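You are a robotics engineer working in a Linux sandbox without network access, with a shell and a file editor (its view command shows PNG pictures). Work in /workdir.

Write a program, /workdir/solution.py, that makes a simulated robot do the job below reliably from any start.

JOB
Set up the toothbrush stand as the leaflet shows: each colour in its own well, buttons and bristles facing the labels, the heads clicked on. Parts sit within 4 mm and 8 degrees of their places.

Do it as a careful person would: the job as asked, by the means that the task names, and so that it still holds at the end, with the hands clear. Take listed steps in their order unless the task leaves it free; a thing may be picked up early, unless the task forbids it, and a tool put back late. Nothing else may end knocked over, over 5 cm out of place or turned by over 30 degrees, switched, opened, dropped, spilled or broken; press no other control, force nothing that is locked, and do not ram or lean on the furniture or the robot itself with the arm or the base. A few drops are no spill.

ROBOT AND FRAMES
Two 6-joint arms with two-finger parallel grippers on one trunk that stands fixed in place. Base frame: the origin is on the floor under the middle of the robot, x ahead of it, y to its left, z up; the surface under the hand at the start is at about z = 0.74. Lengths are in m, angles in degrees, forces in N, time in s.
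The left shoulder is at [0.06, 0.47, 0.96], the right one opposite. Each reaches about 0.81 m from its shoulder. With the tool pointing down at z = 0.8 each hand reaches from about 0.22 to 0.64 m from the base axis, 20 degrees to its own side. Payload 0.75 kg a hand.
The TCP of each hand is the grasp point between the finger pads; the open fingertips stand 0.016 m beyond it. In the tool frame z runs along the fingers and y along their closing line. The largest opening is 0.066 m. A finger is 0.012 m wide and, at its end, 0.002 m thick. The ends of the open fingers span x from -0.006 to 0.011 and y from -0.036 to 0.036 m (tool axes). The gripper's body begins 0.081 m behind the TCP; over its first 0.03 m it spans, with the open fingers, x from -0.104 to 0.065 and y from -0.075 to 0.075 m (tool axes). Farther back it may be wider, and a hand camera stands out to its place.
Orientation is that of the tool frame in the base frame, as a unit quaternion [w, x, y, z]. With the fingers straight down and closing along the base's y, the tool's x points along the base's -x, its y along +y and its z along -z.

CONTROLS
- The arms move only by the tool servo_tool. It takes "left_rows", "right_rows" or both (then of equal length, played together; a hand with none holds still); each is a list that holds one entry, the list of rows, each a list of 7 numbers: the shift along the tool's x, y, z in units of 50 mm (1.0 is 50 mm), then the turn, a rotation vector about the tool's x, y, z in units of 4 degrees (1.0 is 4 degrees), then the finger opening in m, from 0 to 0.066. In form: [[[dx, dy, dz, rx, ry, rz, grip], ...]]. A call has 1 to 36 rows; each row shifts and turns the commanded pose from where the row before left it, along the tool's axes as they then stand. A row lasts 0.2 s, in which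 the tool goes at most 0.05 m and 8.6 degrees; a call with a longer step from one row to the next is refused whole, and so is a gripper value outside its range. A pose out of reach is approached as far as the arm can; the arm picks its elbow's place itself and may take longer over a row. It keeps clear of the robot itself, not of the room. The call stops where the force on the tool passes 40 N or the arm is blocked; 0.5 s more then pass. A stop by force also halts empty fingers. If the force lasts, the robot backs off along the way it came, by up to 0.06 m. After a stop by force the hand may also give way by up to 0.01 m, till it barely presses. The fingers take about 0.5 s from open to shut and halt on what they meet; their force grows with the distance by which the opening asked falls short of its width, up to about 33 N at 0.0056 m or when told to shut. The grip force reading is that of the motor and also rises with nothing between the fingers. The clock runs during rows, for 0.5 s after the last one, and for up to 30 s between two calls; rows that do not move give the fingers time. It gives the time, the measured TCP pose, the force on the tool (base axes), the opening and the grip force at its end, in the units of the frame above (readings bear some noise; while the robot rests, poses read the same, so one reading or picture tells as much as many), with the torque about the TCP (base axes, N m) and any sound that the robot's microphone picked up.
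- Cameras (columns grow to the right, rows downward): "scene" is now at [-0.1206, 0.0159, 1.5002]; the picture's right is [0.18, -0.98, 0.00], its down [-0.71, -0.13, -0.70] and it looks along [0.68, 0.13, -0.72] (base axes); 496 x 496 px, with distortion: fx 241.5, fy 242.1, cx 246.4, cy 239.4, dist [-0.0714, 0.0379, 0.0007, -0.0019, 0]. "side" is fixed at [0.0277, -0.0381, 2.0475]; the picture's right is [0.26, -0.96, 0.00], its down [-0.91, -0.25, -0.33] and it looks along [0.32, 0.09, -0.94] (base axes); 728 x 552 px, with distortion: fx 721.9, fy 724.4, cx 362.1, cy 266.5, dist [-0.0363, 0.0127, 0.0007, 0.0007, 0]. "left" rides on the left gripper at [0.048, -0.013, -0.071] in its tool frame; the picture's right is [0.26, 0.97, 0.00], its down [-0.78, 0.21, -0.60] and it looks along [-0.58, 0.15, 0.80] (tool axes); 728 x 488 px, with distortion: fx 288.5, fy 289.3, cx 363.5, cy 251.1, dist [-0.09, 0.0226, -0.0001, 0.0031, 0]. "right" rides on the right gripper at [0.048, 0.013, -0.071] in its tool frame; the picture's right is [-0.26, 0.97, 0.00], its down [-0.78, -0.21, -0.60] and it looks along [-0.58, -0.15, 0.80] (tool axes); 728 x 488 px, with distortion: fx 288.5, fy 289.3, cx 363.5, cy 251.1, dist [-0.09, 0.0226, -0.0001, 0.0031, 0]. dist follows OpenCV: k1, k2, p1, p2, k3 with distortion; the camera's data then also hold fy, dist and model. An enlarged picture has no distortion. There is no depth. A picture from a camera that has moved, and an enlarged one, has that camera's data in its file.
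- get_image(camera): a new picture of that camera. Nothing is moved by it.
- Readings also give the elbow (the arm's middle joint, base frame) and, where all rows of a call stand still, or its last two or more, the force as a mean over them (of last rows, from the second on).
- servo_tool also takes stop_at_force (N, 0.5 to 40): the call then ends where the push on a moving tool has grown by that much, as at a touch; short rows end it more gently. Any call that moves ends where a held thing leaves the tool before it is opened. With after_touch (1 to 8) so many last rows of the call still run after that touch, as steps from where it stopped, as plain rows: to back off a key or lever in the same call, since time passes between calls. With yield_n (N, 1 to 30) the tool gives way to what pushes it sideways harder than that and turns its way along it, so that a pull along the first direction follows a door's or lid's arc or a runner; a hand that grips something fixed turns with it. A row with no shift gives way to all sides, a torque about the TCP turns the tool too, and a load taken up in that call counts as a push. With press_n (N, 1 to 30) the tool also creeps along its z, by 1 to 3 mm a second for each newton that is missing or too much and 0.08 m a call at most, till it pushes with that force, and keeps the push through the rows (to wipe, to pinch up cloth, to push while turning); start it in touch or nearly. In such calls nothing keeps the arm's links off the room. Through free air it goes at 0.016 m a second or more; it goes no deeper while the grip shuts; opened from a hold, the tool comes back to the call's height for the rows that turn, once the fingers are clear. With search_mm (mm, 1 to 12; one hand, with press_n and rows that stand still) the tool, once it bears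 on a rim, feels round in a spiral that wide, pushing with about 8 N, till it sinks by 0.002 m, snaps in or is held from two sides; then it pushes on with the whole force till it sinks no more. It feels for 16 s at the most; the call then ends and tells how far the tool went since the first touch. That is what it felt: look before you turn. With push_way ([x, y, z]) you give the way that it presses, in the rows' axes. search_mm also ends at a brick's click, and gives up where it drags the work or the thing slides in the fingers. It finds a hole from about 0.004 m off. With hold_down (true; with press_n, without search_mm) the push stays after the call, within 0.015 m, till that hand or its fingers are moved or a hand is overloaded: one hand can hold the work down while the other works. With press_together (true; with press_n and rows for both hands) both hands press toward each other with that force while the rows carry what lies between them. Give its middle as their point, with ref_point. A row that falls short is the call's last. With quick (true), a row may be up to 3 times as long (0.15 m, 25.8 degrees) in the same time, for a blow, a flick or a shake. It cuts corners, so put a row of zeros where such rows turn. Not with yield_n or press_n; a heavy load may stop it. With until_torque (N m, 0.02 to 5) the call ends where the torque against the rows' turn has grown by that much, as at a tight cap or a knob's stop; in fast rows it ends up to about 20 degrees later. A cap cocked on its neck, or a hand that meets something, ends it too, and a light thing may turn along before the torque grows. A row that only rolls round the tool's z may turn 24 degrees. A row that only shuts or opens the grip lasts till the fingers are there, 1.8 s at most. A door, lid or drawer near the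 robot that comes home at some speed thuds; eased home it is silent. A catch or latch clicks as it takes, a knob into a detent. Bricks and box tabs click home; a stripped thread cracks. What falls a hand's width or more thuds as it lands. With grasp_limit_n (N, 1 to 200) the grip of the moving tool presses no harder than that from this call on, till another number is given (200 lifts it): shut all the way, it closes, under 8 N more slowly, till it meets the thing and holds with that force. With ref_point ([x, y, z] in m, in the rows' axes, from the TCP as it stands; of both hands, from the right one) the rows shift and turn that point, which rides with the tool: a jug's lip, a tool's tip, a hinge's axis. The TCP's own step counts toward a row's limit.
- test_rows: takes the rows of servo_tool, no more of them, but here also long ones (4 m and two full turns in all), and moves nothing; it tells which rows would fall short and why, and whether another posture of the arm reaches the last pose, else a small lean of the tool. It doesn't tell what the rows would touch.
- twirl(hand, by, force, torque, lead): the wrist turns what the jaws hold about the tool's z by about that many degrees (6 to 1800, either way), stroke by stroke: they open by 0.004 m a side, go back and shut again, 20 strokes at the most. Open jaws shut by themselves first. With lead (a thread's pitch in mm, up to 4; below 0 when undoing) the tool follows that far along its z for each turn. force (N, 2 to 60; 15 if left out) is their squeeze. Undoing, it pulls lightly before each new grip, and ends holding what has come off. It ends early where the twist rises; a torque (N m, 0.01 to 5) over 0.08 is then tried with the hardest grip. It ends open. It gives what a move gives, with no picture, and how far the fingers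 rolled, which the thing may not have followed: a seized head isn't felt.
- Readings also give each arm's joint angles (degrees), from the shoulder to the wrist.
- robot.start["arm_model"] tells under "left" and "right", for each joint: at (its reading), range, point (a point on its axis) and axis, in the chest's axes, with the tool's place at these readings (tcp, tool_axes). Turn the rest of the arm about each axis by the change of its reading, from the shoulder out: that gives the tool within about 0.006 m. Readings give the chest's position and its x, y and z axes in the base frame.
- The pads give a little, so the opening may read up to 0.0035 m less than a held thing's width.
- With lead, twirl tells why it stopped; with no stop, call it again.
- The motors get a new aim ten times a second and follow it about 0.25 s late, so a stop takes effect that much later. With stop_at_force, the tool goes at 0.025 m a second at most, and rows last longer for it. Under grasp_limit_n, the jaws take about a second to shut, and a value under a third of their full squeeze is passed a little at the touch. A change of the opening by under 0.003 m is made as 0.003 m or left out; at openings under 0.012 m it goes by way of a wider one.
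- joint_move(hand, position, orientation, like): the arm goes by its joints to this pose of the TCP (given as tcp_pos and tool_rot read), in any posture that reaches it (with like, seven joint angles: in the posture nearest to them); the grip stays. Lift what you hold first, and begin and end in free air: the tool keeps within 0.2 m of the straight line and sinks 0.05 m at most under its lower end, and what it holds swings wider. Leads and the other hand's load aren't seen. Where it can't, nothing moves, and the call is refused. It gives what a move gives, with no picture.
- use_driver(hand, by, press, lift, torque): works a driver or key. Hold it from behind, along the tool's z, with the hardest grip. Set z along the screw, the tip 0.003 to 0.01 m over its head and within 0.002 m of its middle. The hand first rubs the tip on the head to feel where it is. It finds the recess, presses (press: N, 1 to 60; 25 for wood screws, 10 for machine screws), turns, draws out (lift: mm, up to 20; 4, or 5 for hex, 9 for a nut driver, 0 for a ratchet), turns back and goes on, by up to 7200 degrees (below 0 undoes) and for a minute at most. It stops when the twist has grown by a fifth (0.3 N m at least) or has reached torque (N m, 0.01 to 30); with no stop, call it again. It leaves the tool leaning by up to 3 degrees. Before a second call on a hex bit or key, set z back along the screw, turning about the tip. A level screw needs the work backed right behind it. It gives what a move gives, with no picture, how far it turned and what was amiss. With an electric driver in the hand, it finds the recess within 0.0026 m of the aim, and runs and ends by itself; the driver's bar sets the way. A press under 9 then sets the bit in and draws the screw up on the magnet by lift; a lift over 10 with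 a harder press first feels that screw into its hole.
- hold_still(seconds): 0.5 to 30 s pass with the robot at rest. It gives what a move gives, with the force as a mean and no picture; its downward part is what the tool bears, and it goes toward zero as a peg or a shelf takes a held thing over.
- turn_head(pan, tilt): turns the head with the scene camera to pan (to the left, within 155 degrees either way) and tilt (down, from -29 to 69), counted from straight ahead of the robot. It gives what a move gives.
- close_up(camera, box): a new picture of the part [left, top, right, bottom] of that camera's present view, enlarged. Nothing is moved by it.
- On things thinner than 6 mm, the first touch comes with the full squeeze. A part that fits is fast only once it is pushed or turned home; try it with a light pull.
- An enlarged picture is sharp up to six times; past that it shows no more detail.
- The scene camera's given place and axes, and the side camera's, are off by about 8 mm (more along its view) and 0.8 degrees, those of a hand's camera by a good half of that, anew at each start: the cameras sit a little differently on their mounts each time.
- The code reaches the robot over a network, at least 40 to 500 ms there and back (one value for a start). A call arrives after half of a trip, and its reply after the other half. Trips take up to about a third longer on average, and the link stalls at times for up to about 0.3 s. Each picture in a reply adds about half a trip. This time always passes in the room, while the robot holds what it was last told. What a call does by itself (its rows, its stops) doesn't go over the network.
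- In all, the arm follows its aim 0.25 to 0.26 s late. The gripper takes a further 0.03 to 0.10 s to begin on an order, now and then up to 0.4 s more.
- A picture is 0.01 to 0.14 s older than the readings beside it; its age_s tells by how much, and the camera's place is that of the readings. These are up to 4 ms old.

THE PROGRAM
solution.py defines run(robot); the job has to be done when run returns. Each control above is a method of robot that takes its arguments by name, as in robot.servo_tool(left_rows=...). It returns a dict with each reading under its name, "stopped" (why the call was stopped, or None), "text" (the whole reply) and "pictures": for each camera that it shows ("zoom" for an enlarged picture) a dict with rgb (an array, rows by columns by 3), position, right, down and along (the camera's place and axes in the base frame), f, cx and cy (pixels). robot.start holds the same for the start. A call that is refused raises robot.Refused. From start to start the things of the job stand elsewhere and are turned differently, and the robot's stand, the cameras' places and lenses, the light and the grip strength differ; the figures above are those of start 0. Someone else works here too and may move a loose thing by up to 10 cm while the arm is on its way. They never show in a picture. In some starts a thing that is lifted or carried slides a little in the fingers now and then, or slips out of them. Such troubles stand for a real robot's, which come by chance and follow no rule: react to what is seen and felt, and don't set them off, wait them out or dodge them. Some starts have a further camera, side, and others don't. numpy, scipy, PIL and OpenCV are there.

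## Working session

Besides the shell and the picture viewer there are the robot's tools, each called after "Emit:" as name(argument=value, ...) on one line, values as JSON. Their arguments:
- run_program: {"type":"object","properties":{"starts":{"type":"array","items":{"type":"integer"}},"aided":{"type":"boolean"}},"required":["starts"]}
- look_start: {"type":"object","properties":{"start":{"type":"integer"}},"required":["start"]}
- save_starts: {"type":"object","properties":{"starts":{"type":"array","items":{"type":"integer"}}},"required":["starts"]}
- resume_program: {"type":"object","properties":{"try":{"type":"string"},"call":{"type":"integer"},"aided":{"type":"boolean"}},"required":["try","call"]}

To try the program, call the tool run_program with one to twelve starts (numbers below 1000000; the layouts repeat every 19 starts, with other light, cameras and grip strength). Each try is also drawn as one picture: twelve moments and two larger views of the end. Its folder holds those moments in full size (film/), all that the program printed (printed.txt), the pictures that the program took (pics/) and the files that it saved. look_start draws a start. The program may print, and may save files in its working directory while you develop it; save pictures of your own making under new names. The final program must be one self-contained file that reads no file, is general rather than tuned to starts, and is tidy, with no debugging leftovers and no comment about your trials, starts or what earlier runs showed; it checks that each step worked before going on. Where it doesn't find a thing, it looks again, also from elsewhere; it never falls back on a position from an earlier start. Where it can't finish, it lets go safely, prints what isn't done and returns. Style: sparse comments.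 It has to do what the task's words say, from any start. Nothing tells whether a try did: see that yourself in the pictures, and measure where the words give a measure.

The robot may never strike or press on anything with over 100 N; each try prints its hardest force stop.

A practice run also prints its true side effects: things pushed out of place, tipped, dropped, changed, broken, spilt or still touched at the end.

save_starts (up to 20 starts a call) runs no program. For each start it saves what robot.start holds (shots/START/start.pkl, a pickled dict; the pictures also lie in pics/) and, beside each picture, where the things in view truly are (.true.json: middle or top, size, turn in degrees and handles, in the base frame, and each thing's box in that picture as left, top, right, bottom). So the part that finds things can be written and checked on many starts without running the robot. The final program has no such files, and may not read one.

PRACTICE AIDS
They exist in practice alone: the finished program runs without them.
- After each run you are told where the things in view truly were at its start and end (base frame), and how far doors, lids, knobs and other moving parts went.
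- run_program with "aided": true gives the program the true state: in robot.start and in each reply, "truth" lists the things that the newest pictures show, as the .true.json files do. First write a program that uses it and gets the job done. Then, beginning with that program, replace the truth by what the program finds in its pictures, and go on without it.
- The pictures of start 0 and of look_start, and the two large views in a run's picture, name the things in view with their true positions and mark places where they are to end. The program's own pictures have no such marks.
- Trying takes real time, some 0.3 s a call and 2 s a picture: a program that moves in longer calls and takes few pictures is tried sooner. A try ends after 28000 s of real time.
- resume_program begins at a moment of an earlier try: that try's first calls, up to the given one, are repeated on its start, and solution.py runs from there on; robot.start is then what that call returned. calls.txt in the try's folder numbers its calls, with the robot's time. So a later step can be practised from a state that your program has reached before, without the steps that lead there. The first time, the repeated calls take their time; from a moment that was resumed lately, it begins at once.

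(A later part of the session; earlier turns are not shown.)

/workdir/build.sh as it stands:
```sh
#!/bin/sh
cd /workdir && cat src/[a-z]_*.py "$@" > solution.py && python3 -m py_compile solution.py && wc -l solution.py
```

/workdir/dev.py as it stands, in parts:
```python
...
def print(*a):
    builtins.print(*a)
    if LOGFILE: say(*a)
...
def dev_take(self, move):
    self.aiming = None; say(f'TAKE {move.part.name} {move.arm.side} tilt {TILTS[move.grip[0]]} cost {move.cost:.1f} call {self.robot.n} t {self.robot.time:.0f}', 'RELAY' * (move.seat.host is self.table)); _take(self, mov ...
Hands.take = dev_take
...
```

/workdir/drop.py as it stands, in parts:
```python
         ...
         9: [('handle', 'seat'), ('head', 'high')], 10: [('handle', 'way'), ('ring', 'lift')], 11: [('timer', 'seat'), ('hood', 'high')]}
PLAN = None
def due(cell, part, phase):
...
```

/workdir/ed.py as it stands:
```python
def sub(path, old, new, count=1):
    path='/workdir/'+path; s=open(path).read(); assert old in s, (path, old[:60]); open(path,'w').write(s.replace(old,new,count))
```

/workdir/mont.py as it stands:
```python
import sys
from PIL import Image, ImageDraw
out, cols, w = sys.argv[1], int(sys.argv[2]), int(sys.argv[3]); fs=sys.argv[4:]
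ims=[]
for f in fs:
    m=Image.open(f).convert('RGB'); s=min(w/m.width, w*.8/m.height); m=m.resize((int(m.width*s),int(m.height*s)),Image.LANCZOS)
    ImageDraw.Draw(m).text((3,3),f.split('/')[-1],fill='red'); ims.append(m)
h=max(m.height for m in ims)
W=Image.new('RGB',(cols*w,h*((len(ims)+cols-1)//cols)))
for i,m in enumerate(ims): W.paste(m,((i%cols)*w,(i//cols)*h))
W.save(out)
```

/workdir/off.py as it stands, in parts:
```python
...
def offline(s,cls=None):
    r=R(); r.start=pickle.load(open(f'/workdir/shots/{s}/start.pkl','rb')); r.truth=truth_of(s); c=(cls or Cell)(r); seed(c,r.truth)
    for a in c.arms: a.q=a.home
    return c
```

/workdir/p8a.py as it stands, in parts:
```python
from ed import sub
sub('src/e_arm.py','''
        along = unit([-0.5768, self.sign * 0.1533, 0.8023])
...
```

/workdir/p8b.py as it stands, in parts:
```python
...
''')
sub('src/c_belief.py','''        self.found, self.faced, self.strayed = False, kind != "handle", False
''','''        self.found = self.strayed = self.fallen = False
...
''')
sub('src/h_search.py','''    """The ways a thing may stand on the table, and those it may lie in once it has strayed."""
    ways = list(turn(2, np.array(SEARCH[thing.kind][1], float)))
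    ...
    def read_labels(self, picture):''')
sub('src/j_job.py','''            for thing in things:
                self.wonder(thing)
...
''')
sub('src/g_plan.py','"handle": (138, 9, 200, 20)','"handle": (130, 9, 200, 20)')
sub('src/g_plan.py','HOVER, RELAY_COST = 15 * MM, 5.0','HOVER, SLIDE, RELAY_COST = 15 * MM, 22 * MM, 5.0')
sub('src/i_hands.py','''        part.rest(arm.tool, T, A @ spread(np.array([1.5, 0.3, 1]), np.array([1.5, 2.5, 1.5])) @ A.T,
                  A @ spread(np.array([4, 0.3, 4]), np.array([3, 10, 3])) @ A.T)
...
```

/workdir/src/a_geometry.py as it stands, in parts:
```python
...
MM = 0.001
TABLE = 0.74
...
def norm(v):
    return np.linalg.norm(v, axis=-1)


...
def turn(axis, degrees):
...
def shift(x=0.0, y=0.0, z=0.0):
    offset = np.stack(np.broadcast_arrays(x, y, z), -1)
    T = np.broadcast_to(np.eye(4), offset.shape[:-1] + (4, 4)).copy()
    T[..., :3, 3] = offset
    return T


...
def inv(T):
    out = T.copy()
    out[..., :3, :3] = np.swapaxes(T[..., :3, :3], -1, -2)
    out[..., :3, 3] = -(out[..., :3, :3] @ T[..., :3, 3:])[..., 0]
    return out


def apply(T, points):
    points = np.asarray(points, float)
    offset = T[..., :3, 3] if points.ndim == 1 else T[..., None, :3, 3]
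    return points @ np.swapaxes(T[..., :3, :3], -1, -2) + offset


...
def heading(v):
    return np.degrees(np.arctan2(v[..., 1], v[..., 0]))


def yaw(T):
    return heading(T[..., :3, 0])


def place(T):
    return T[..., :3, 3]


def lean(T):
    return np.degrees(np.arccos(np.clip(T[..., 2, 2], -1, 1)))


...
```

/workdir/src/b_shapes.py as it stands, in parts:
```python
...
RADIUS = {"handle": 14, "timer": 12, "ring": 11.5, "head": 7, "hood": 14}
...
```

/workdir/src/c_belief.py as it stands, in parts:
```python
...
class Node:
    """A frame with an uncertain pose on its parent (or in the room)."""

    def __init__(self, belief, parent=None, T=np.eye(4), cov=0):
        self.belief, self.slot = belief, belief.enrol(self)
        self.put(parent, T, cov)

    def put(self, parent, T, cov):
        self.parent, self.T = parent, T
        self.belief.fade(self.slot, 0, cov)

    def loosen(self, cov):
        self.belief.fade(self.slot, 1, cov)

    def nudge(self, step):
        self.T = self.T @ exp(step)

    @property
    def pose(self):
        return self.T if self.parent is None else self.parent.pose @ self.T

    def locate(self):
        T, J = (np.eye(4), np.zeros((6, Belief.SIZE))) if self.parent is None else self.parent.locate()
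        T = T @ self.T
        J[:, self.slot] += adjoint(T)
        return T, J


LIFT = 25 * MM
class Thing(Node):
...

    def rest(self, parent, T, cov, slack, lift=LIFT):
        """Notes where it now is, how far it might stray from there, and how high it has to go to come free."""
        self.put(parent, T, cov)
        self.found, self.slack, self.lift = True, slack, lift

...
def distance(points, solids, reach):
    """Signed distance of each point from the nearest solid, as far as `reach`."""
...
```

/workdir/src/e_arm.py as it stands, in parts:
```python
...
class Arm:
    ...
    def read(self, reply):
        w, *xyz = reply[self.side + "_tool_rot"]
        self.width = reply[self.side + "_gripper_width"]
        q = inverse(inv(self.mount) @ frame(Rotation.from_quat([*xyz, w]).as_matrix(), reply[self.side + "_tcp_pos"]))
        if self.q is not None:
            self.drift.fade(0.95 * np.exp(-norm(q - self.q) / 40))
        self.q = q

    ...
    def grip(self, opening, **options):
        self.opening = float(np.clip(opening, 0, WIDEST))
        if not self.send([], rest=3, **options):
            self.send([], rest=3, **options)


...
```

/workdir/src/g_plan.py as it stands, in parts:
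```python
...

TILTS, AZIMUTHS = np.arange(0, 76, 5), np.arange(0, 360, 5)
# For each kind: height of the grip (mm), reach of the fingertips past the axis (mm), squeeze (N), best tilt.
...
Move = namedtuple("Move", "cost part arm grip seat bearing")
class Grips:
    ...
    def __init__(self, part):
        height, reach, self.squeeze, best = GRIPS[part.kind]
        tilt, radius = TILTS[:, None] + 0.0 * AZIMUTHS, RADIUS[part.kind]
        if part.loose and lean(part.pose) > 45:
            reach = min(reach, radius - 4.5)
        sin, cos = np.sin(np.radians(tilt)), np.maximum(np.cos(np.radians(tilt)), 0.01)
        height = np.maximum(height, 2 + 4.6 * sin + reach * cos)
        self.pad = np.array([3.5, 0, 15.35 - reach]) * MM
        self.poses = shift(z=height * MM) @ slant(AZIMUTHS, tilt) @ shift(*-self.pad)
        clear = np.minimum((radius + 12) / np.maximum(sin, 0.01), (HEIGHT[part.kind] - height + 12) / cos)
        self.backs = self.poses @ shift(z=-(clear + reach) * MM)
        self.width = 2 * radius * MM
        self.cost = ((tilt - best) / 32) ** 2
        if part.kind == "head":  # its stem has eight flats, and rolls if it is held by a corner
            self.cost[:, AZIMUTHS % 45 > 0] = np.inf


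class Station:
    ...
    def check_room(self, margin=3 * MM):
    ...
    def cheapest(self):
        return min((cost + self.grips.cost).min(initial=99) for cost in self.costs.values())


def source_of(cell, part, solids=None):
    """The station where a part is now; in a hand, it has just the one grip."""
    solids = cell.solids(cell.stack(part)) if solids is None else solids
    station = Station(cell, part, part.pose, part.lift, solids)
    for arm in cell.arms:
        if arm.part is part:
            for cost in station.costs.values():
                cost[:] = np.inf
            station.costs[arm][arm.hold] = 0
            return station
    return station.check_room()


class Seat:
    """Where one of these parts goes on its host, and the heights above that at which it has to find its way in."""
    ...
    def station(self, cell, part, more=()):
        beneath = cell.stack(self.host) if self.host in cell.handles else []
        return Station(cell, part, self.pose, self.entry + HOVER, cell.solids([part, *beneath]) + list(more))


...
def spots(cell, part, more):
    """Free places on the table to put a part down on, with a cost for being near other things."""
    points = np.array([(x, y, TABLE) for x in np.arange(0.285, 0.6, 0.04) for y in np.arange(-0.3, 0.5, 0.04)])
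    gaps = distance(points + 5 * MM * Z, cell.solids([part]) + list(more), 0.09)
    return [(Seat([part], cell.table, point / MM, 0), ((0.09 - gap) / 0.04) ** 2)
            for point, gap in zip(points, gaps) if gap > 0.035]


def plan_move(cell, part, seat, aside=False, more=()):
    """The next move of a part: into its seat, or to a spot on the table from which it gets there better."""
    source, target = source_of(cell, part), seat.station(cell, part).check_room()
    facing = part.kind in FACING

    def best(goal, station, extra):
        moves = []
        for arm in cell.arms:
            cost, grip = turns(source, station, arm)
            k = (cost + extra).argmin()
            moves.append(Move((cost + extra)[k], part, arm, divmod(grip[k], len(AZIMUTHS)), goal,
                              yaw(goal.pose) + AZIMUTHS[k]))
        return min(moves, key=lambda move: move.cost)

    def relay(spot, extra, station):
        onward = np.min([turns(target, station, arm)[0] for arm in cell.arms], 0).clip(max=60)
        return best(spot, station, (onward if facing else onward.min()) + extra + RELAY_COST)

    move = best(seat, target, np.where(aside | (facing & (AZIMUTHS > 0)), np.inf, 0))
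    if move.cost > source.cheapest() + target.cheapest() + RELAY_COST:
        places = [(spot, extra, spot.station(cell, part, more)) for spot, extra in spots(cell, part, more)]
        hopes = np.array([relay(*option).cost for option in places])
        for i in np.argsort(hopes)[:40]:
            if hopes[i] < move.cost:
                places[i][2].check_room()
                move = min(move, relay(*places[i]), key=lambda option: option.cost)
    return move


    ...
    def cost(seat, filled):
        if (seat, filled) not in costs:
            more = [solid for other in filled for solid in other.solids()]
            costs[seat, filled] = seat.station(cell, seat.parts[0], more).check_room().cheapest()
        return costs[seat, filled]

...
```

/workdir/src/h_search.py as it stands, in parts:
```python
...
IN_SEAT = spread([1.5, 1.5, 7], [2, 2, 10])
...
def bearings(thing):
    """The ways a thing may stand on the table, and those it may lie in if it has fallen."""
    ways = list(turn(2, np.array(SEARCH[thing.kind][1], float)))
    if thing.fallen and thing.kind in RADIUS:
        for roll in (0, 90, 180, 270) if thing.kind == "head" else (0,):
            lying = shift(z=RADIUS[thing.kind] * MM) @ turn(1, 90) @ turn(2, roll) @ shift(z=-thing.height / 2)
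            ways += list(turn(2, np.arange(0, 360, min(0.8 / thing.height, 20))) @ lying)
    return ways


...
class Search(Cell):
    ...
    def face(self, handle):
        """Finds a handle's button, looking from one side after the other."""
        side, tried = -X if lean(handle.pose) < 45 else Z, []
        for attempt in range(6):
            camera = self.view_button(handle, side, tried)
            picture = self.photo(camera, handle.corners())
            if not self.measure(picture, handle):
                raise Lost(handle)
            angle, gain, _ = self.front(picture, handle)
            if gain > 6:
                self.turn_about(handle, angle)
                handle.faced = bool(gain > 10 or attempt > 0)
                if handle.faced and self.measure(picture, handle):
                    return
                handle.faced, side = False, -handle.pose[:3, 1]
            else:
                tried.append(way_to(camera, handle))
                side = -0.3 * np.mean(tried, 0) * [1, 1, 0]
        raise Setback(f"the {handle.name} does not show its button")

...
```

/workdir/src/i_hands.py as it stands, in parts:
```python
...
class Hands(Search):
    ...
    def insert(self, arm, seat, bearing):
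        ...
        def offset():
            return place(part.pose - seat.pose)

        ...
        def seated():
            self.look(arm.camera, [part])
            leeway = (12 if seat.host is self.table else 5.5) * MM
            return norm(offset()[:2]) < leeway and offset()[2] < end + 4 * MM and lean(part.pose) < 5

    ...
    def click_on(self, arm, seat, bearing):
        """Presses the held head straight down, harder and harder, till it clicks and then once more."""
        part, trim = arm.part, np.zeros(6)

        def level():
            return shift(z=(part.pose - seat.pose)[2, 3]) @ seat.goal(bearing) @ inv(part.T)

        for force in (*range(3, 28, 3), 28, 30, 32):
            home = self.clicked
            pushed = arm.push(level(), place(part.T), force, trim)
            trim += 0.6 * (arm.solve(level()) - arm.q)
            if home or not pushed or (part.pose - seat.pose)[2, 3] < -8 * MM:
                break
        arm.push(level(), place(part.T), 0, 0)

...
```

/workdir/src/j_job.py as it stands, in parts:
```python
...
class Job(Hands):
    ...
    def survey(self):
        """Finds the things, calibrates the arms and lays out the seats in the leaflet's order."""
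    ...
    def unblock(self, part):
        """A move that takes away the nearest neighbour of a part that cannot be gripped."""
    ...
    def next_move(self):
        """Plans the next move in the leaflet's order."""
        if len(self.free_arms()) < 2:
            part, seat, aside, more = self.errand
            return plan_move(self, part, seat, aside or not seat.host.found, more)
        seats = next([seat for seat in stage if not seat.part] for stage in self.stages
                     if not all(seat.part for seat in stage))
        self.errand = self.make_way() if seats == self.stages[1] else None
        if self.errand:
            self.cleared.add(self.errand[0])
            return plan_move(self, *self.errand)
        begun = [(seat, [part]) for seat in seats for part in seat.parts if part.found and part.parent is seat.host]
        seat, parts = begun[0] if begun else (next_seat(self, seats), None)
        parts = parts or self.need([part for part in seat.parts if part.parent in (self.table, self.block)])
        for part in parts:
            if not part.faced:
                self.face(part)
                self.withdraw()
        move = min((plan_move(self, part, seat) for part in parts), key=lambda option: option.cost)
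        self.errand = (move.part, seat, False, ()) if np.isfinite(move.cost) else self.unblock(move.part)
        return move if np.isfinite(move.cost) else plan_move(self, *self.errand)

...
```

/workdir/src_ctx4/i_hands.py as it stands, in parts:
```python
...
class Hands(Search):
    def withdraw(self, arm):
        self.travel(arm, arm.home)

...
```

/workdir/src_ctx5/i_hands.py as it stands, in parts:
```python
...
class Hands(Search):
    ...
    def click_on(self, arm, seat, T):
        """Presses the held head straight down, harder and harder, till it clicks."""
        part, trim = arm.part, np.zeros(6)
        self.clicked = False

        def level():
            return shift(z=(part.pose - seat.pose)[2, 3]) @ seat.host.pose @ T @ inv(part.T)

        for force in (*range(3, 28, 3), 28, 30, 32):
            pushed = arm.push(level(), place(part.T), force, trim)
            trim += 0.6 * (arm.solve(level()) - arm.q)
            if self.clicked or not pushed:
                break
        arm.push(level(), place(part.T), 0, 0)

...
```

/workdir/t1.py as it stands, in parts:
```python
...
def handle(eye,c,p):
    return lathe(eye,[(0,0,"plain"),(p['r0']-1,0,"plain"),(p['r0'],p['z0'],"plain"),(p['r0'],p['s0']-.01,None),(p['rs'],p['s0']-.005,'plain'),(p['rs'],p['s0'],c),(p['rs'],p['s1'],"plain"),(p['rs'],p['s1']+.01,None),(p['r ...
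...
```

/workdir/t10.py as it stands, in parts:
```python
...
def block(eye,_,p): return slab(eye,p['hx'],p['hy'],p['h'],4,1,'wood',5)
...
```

```bash
cd /workdir && cat > p10b.py <<'E'
from ed import sub
sub('src/i_hands.py', 'till it clicks and then once more."""', 'till it clicks."""')
sub('src/i_hands.py', '''        for force in (*range(3, 28, 3), 28, 30, 32):
            home = self.clicked
''', '''        for force in (*range(3, 28, 3), *range(28, 41, 2)):
''')
sub('src/i_hands.py', '''            if home or not pushed or (part.pose - seat.pose)[2, 3] < -8 * MM:''',
 '''            strained = not pushed or (force > 30 and arm.force > 28)
            if self.clicked or strained or (part.pose - seat.pose)[2, 3] < -8 * MM:''')
sub('src/e_arm.py', '''        self.width = reply[self.side + "_gripper_width"]
''', '''        self.width, self.force = reply[self.side + "_gripper_width"], norm(reply[self.side + "_force"])
''')
E
python3 p10b.py; sed -n '/def click_on/,/def put/p' src/i_hands.py; cat off.py; cat ly.py
```

```text
    def click_on(self, arm, seat, bearing):
        """Presses the held head straight down, harder and harder, till it clicks."""
        part, trim = arm.part, np.zeros(6)

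        def level():
            return shift(z=(part.pose - seat.pose)[2, 3]) @ seat.goal(bearing) @ inv(part.T)

        for force in (*range(3, 28, 3), *range(28, 41, 2)):
            pushed = arm.push(level(), place(part.T), force, trim)
            trim += 0.6 * (arm.solve(level()) - arm.q)
            strained = not pushed or (force > 30 and arm.force > 28)
            if self.clicked or strained or (part.pose - seat.pose)[2, 3] < -8 * MM:
                break
        arm.push(level(), place(part.T), 0, 0)

    def put(self, move):
# offline cell from a saved start with true poses
import pickle,json,glob,time,sys
OFFLINE=True
exec(''.join(open(f).read() for f in sorted(glob.glob('/workdir/src/[a-z]_*.py'))))
_d=open('/workdir/dev.py').read(); exec(_d[_d.index('TRUE_NAME ='):_d.index('def run(robot)')])
np.set_printoptions(precision=2,suppress=True,linewidth=200)
class R:
    class Refused(Exception): pass
def truth_of(s):
    T={}
    for f in glob.glob(f'/workdir/shots/{s}/pics/*.true.json'):
        for t in json.load(open(f))['things']: T[(t['name'],tuple(t['centre']))]=t
    return list(T.values())
def offline(s,cls=None):
    r=R(); r.start=pickle.load(open(f'/workdir/shots/{s}/start.pkl','rb')); r.truth=truth_of(s); c=(cls or Cell)(r); seed(c,r.truth)
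    for a in c.arms: a.q=a.home
    return c
exec(open('st.py').read())
for run,st in (('028_start58','0118'),('028_start61','0766'),('028_start65','0717'),('028_start67','0762'),('028_start64','0102')):
    c=load(f'runs/{run}/state{st}.pkl')
    for a in c.arms: a.q=a.home
    for p in c.parts:
        if p.found and lean(p.pose)>45:
            s=Station(c,p,p.pose,p.lift,c.solids(c.stack(p))); pre={a:v.copy() for a,v in s.costs.items()}; s.check_room()
            print(run,p.name,place(p.pose)*1e3,'axis heading',heading(p.pose[:3,2]).round(),'x.z',p.pose[2,0].round(2))
            tools=p.pose@s.grips.poses; down=(tools[...,2,2]<-.5)&(abs(tools[...,2,1])<.1)
            for a in c.arms:
                print('  ',a.side,'down',down.sum(),'reach',(np.isfinite(pre[a])&down).sum(),'room',(np.isfinite(s.costs[a])&down).sum(),'grip',(np.isfinite(s.costs[a]+s.grips.cost)).sum(), 'min',s.cheapest())
                for i,j in zip(*np.nonzero(down)):
                    if i%3==0 and abs(tools[i,j,2,1])<.045: print('      ',TILTS[i],AZIMUTHS[j],s.joints[a][0,i,j].round(),pre[a][i,j].round(1),s.costs[a][i,j].round(1))
            seat=next(t for t in c.seats() if p in t.parts and not t.part); m=plan_move(c,p,seat); print('   plan',m.cost)
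```

```bash
cd /workdir && cat > ly2.py <<'E'
exec(open('off.py').read())
def prepared(s):
    c=offline(s,Job); c.labels=np.eye(3)
    if not c.leaflet.known: c.leaflet.rest(c.table,shift(.78,.1,.74)@turn(2,-90),0,0)
    c.withdraw=c.seek=lambda *a:None
    for a in c.arms: a.calibrated=True
    for h in c.heads: h.rest(c.block,inv(c.block.pose)@h.pose,0,IN_SEAT)
    c.survey(); return c
if __name__=='__main__':
  for s in (0,3):
    for kind in ('timer','handle','head','hood'):
        c=prepared(s); n={'timer':0,'handle':1,'head':3,'hood':4}[kind]
        for st in c.stages[:n]:
            for seat in st:
                p=next(p for p in seat.parts if not isinstance(p.parent,Thing) or p.parent is c.block); p.rest(seat.host,seat.T,0,IN_SEAT); seat.part=p
        seat=c.stages[n][0]; p=seat.parts[0]; x,y=place(p.pose)[:2]; row=[]
        if kind=='head': x-=.0;y+=.07
        for ang in range(0,360,30):
            p.rest(c.table,shift(x,y,TABLE+RADIUS[kind]*MM)@turn(2,ang)@turn(1,90)@shift(z=-p.height/2),0,IN_SEAT)
            src=source_of(c,p); m=plan_move(c,p,seat)
            row.append(f"{src.cheapest():.0f}/{m.cost:.0f}"+('r' if m.seat.host is c.table else '')+f"t{TILTS[m.grip[0]]}")
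        print(s,kind,round(x,2),round(y,2),' '.join(row),flush=True)
E
timeout 550 python3 ly2.py
```

```text
0 timer 0.49 -0.01 99/inft0 99/inft0 99/inft0 1/2t55 4/5t65 7/8t75 2/3t70 99/inft0 99/inft0 7/12rt75 99/inft0 99/inft0
0 handle 0.58 0.25 99/inft0 99/inft0 2/6t65 1/4t50 2/4t50 3/8rt65 2/4t50 2/4t50 1/4t50 6/12rt75 99/inft0 99/inft0
0 head 0.31 -0.06 2/inft0 99/inft0 99/inft0 1/6t75 1/7t55 2/7t75 99/inft0 2/9t75 99/inft0 99/inft0 1/9rt50 4/inft0
0 hood 0.6 -0.14 99/inft0 99/inft0 99/inft0 99/inft0 99/inft0 99/inft0 5/6t75 99/inft0 5/7t60 6/8t75 99/inft0 99/inft0
3 timer 0.26 0.07 6/12rt75 99/inft0 6/12rt75 3/5t65 99/inft0 99/inft0 99/inft0 99/inft0 99/inft0 6/12rt75 99/inft0 99/inft0
3 handle 0.39 0.4 99/inft0 1/6rt50 1/7rt50 2/7rt50 2/8rt55 4/10rt60 6/11rt75 3/8rt60 2/7rt60 99/inft0 99/inft0 99/inft0
3 head 0.3 0.02 99/inft0 99/inft0 99/inft0 2/inft0 99/inft0 5/inft0 99/inft0 5/inft0 0/7rt55 99/inft0 0/8rt55 5/11rt50
3 hood 0.5 -0.18 99/inft0 99/inft0 4/10rt75 1/7rt70 1/6rt55 1/6rt55 1/7rt55 2/8rt65 1/7rt60 1/6rt55 1/6rt55 1/7rt65
```

```bash
cd /workdir && grep -A14 "DROP" runs/028_start58/log.txt | cut -c1-130; ls runs/028_start58 | head -60 | tr '\n' ' '; D=runs/028_start58; python3 mont.py /tmp/m.png 2 800 $D/o025.jpg $D/o027.jpg $D/o028.jpg $D/o032.jpg
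```

```text
  DROP timer high call 75
Setback: the timer is not where it was
  LOSE timer call 79 pic 23
    f 25 scene timer: q0.75 n114 at [315.7 124.3 752. ] lean 90 true[34.7 20.3 12.  -0. ] 2s
Setback: the timer is not where it was
  LOSE timer call 89 pic 28
    f 30 scene timer: q0.77 n114 at [315.7 124.2 752. ] lean 90 true[34.7 20.2 12.  -0. ] 3s
Setback: the timer is not where it was
  LOSE timer call 99 pic 33
    f 35 scene timer: q0.76 n114 at [315.7 124.2 752. ] lean 90 true[34.7 20.2 12.  -0. ] 2s
    m 38 left timer: q0.72 s3 n94 d0.6 true[34.3 19.8 12.   0. ]
Setback: the timer cannot be gripped
    m 40 left timer: q0.73 s1 n94 LOOSE1 d0.1 true[34.3 19.7 11.9  0. ]
Setback: the timer cannot be gripped
    m 42 left timer: q0.77 s0 n94 LOOSE1 d0.1 true[34.3 19.6 11.9  0. ]
calls.txt film.png log.txt o000.jpg o001.jpg o002.jpg o003.jpg o004.jpg o006.jpg o007.jpg o009.jpg o010.jpg o011.jpg o012.jpg o014.jpg o015.jpg o017.jpg o018.jpg o019.jpg o020.jpg o022.jpg o023.jpg o026.jpg o031.jpg o036.jpg o038.jpg o040.jpg o042.jpg o044.jpg o046.jpg o051.jpg o056.jpg o058.jpg o063.jpg o065.jpg o067.jpg o069.jpg o071.jpg o073.jpg o078.jpg o080.jpg o082.jpg o084.jpg o086.jpg o088.jpg o093.jpg o095.jpg o097.jpg o102.jpg o104.jpg o106.jpg o108.jpg printed.txt solution.py state0059.pkl state0079.pkl state0089.pkl state0099.pkl state0111.pkl state0118.pkl Traceback (most recent call last):
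  File "/workdir/mont.py", line 6, in <module>
    m=Image.open(f).convert('RGB'); s=min(w/m.width, w*.8/m.height); m=m.resize((int(m.width*s),int(m.height*s)),Image.LANCZOS)
      ~~~~~~~~~~^^^
    fp = builtins.open(filename, "rb")
FileNotFoundError: [Errno 2] No such file or directory: 'runs/028_start58/o025.jpg'
```

View /tmp/m.png

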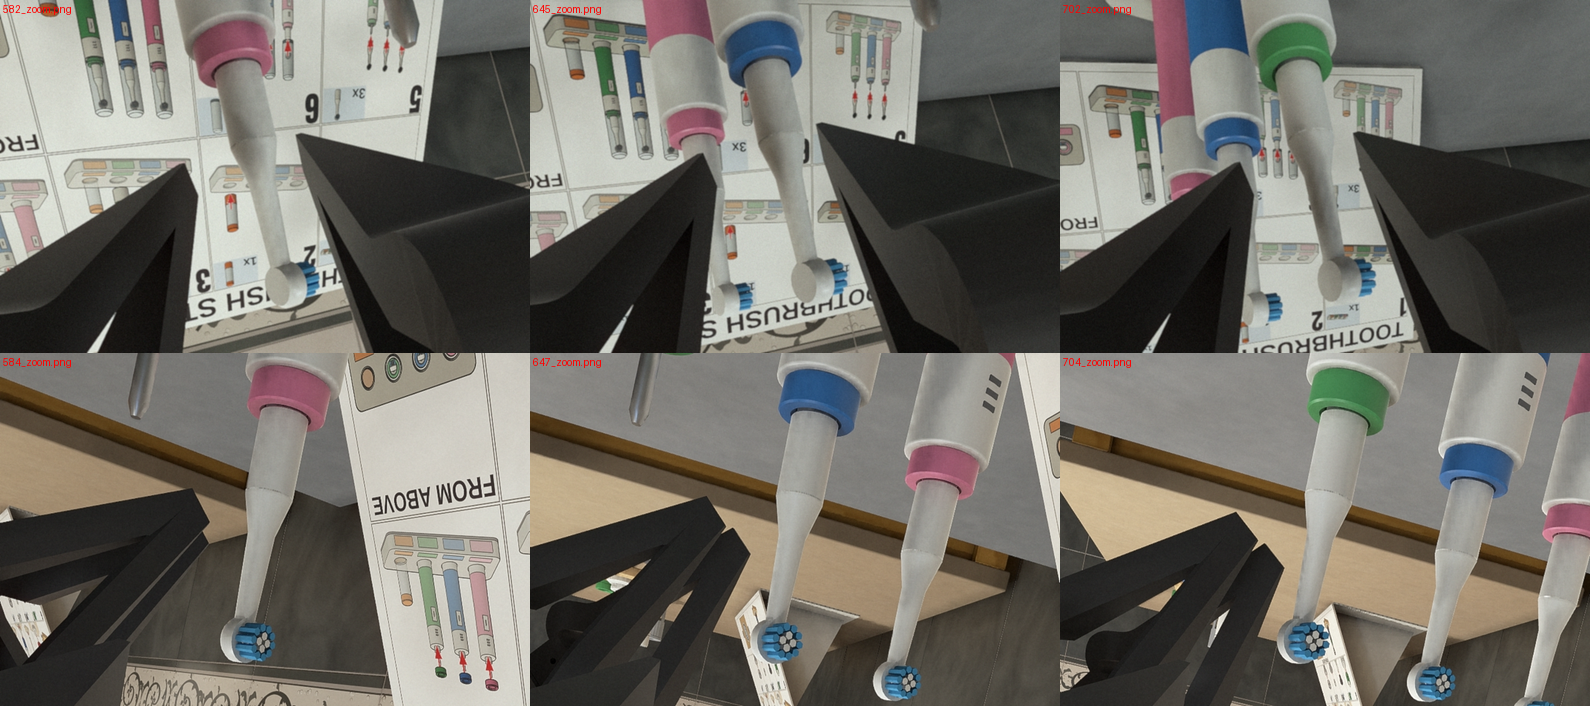

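```bash
cd /workdir && D=runs/028_start58; python3 mont.py /tmp/m2.png 2 700 $D/o026.jpg $D/o038.jpg $D/o040.jpg $D/o042.jpg
```

```text
(no output)
```

View /tmp/m2.png

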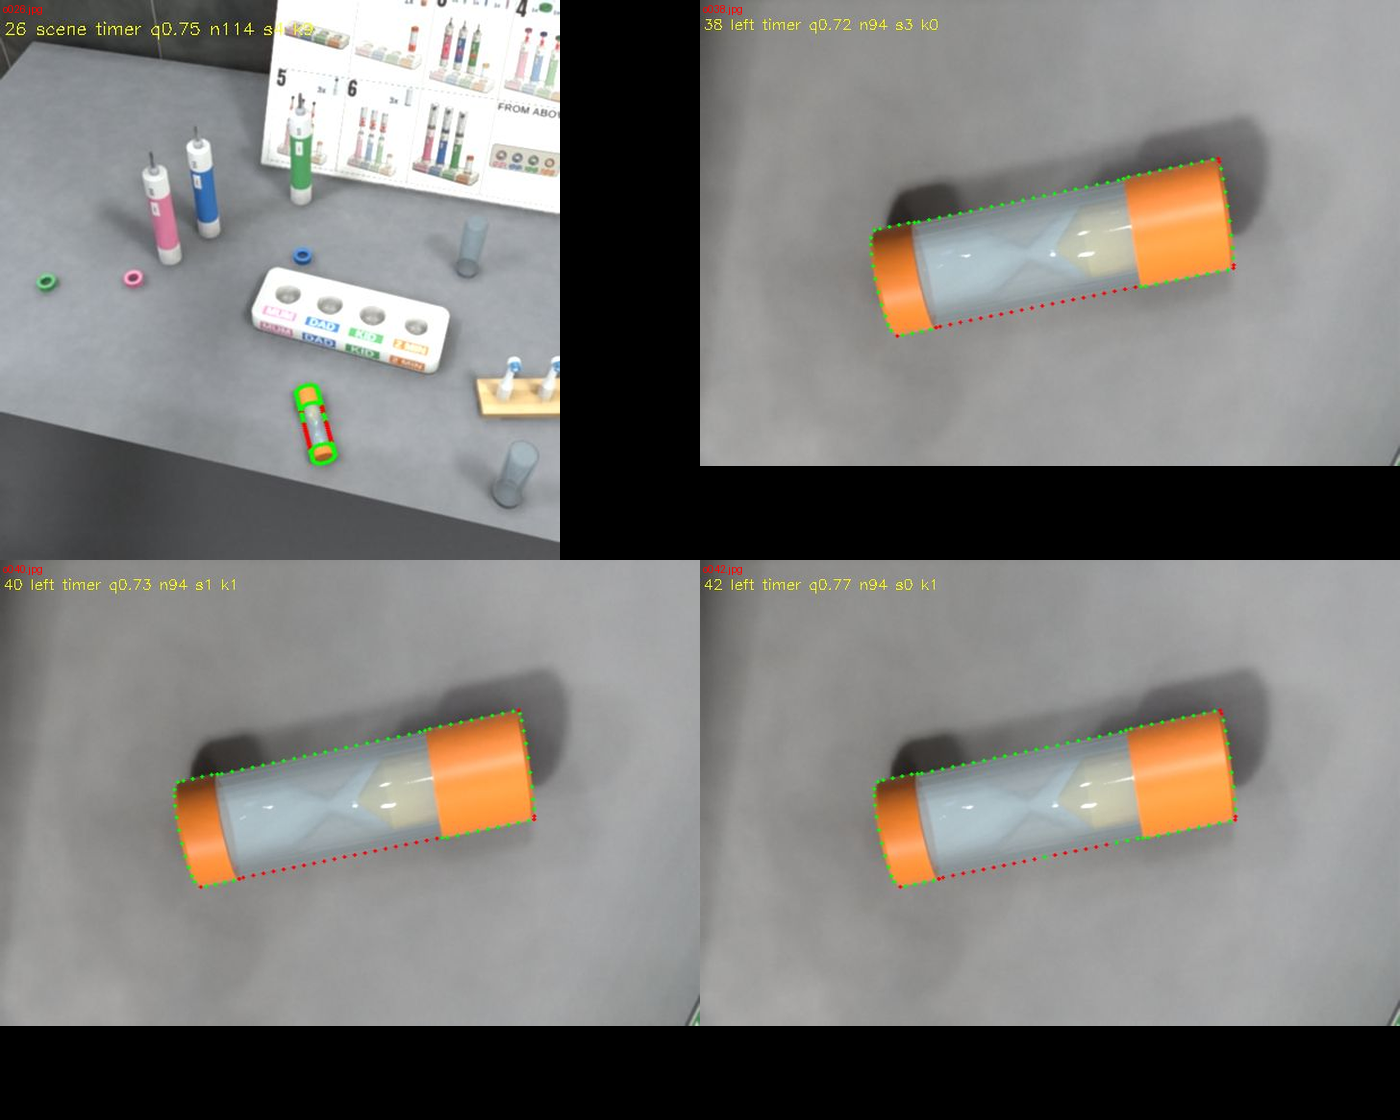

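```bash
cd /workdir && cp -r src src_ctx10 && cat > p10c.py <<'E'
from ed import sub
sub('src/c_belief.py', '''    def rest(self, parent, T, cov, slack, lift=LIFT):''', '''    @property
    def lying(self):
        return lean(self.pose) > 45

    def laid(self, directions, roll):
        """Its poses when it lies with its middle over the origin."""
        pose = shift(z=RADIUS[self.kind] * MM) @ turn(1, 90) @ turn(2, roll) @ shift(z=-self.height / 2)
        return list(turn(2, directions) @ pose)

    def rest(self, parent, T, cov, slack, lift=LIFT):''')
sub('src/h_search.py', '''            lying = shift(z=RADIUS[thing.kind] * MM) @ turn(1, 90) @ turn(2, roll) @ shift(z=-thing.height / 2)
            ways += list(turn(2, np.arange(0, 360, min(0.8 / thing.height, 20))) @ lying)
''', '''            ways += thing.laid(np.arange(0, 360, min(0.8 / thing.height, 20)), roll)
''')
sub('src/h_search.py', '''side, tried = -X if lean(handle.pose) < 45 else Z, []''', '''side, tried = -X, []''')
sub('src/g_plan.py', '''TILTS, AZIMUTHS = np.arange(0, 76, 5), np.arange(0, 360, 5)''',
 '''TILTS, AZIMUTHS = np.r_[0:76:5, 90, -90, -105], np.arange(0, 360, 5)''')
sub('src/g_plan.py', '''        if part.loose and lean(part.pose) > 45:
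            reach = min(reach, radius - 4.5)
        sin, cos = np.sin(np.radians(tilt)), np.maximum''', '''        if part.lying:
            reach = min(reach, radius - 4.5)
        sin, cos = abs(np.sin(np.radians(tilt))), np.maximum''')
sub('src/g_plan.py', '''        self.cost = ((tilt - best) / 32) ** 2
        if part.kind == "head":  #''', '''        self.cost = np.where(abs(tilt) < 90, ((tilt - best) / 32) ** 2, np.inf)
        if part.kind == "head" and not part.lying:  #''')
sub('src/g_plan.py', '''            station.costs[arm][arm.hold] = 0
''', '''            station.costs[arm][arm.hold] = station.grips.cost[arm.hold] = 0
''')
sub('src/g_plan.py', '''def plan_move(cell, part, seat, aside=False, more=()):''', '''def cheaper(move, plan, places):
    """This move or a better one to one of these places; the room at a place is checked only where there is hope."""
    hopes = np.array([plan(*option).cost for option in places])
    for i in np.argsort(hopes)[:40]:
        if hopes[i] < move.cost:
            places[i][2].check_room()
            move = min(move, plan(*places[i]), key=lambda option: option.cost)
    return move


def plan_turn(cell, source, move, more):
    """A move that lays a fallen part down again, pointing so that it can be gripped at many tilts."""
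    part, places = source.part, []
    poses, balls = part.laid(np.arange(0, 360, 45), 180 - heading(part.pose[2])), part.balls()
    for (spot, extra), pose in itertools.product(spots(cell, part, more)[::3], poses):
        spot = Seat([part], cell.table, (0, 0, 0), 0) if spot else None
    return move


def plan_move(cell, part, seat, aside=False, more=()):''')
s = open('src/g_plan.py').read()
a, b = s.index('def plan_turn('), s.index('def plan_move(')
s = s[:a] + '''def plan_turn(cell, source, move, more):
    """A move that lays a fallen part down again, pointing so that it can then be gripped at many tilts."""
    part, places = source.part, []
    poses = part.laid(np.arange(0, 360, 45), 180 - heading(part.pose[2]))
    for (spot, extra), pose in itertools.product(spots(cell, part, more)[::3], poses):
        bed = Seat([part], cell.table, (0, 0, 0), 0)
        bed.T = spot.T @ pose
        if distance(apply(bed.T, part.balls()[:, :3]), [*source.solids, *more], 0.05).min() > 0.04:
            places.append((bed, extra, bed.station(cell, part, more)))

    def lay(bed, extra, station):
        onward = min(cost[(TILTS >= 50) & (TILTS <= 70)].min(1).clip(max=60).mean() for cost in station.costs.values())
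        costs = np.array([source.costs[arm] + station.costs[arm] for arm in cell.arms])
        side, *grip = np.unravel_index(costs.argmin(), costs.shape)
        return Move(costs.min() + 2 * onward + extra, part, cell.arms[side], tuple(grip), bed, yaw(bed.pose))

    return cheaper(move, lay, places)


''' + s[b:]
open('src/g_plan.py', 'w').write(s)
sub('src/g_plan.py', '''        places = [(spot, extra, spot.station(cell, part, more)) for spot, extra in spots(cell, part, more)]
        hopes = np.array([relay(*option).cost for option in places])
        for i in np.argsort(hopes)[:40]:
            if hopes[i] < move.cost:
                places[i][2].check_room()
                move = min(move, relay(*places[i]), key=lambda option: option.cost)
    return move
''', '''        places = [(spot, extra, spot.station(cell, part, more)) for spot, extra in spots(cell, part, more)]
        move = cheaper(move, relay, places)
    return plan_turn(cell, source, move, more) if part.lying and not np.isfinite(move.cost) else move
''')
sub('src/i_hands.py', '''offset()[2] < end + 4 * MM and lean(part.pose) < 5''', '''offset()[2] < end + 4 * MM and lean(inv(seat.pose) @ part.pose) < 5''')
sub('src/j_job.py', '''            if not part.faced:
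                self.face(part)
                self.withdraw()
        move = min((plan_move(self, part, seat) for part in parts), key=lambda option: option.cost)
        self.errand = (move.part, seat, False, ()) if np.isfinite(move.cost) else self.unblock(move.part)
''', '''            if not (part.faced or part.lying):
                self.face(part)
                self.withdraw()
        move = min((plan_move(self, part, seat, not part.faced) for part in parts), key=lambda option: option.cost)
        self.errand = (move.part, seat, not move.part.faced, ()) if np.isfinite(move.cost) else self.unblock(move.part)
''')
E
python3 p10c.py && sed -i "s/('r' if m.seat.host is c.table else '')/('L' if lean(m.seat.pose)>45 else 'r' if m.seat.host is c.table else '')/; s/m=plan_move(c,p,seat)/m=plan_move(c,p,seat,kind=='handle')/" ly2.py && time timeout 570 python3 ly2.py
```

```text
0 timer 0.49 -0.01 99/inft0 99/4Lt-105 99/inft0 1/2t55 4/5t65 7/8t75 2/3t70 99/inft0 99/inft0 7/12rt75 99/inft0 99/inft0
0 handle 0.58 0.25 99/0Lt-105 99/0Lt-90 2/8rt65 1/7rt55 2/7rt55 3/8rt65 2/7rt55 2/7rt55 1/7rt50 6/12rt75 99/0Lt-105 99/2Lt-105
0 head 0.31 -0.06 2/9t75 99/1Lt-90 99/2Lt90 1/4t70 1/4t60 1/7t75 99/1Lt90 1/9t75 2/0Lt90 99/0Lt90 1/8rt55 2/0Lt90
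0 hood 0.6 -0.14 99/inft0 99/inft0 99/inft0 99/inft0 99/inft0 99/inft0 5/6t75 99/inft0 5/7t60 6/8t75 99/inft0 99/inft0
3 timer 0.26 0.07 6/12rt75 99/0Lt90 6/12rt75 3/5t65 99/1Lt-90 99/0Lt-105 99/4Lt90 99/1Lt-90 99/0Lt-90 6/12rt75 99/1Lt-90 99/0Lt90
3 handle 0.39 0.4 99/1Lt-105 1/6rt50 1/7rt50 2/7rt50 2/8rt55 4/10rt60 6/11rt75 3/8rt60 2/7rt60 99/1Lt-105 99/0Lt90 99/1Lt-90
3 head 0.3 0.02 4/0Lt90 4/1Lt90 99/2Lt-90 1/0Lt90 4/1Lt90 5/1Lt90 99/4Lt90 3/1Lt90 0/7rt55 99/3Lt90 0/8rt55 1/7rt50
3 hood 0.5 -0.18 99/0Lt90 99/0Lt90 4/10rt75 1/7rt70 1/6rt55 1/6rt55 1/7rt55 2/8rt65 1/7rt60 1/6rt55 1/6rt55 1/7rt65
real	3m32.319s
user	4m26.446s
sys	0m0.544s
```

```bash
cd /workdir && python3 - <<'E'
s=open('drop.py').read()
a,b=s.index('DROPS ='),s.index('PLAN = None')
s=s[:a]+'''DROPS = {10: [('timer', 'high'), ('head', 'high')], 11: [('handle', 'way'), ('head', 'way')], 12: [('timer', 'way'), ('hood', 'high')],
         13: [('handle', 'high'), ('head', 'lift')], 14: [('head', 'high'), ('hood', 'way')], 15: [('ring', 'way'), ('head', 'way')],
         16: [('timer', 'high'), ('hood', 'way')], 17: [('head', 'way'), ('hood', 'high')], 18: [('handle', 'way'), ('ring', 'high')],
         0: [('ring', 'lift'), ('head', 'high')], 1: [('timer', 'high'), ('head', 'lift')], 2: [('handle', 'high'), ('hood', 'high')]}
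'''+s[b:]
open('drop.py','w').write(s)
d=open('dev.py').read()
d=d.replace("""'RELAY' * (move.seat.host is self.table))""","""'RELAY' * (move.seat.host is self.table), 'LYING' * bool(move.part.lying), 'TURN' * bool(lean(move.seat.pose) > 45))""")
open('dev.py','w').write(d)
E
timeout 500 python3 dry.py 0 7 2>&1 | tail -4; ./build.sh dev.py drop.py; awk 'length>120' src/*.py
```

```text
0 time r t25 c0|hand l t20 c0|hand l t20 c0|hand l t20 c0|ring l t15 c0|ring l t15 c0|ring l t15 c0|head l t30 c0|head r t45 c1|head r t35 c1|hood r t35 c0|hood l t40 c1|hood r t70 c5 {'calls': 477, 'pics': 121} gap 10.8 cpu 44
not in truth leaflet
Done.
7 time l t30 c0|hand l t25 c0|hand l t20 c0|hand l t15 c0|ring l t15 c0|ring l t20 c0|ring l t30 c1|head l t40 c3|head r t35 c6 via[0.32 0.14]|head l t30 c0|head r t35 c6 via[0.36 0.14]|head l t40 c0|hood l t45 c1|hood l t35 c0|hood l t35 c0 {'calls': 525, 'pics': 135} gap 10.8 cpu 37
2330 solution.py
```

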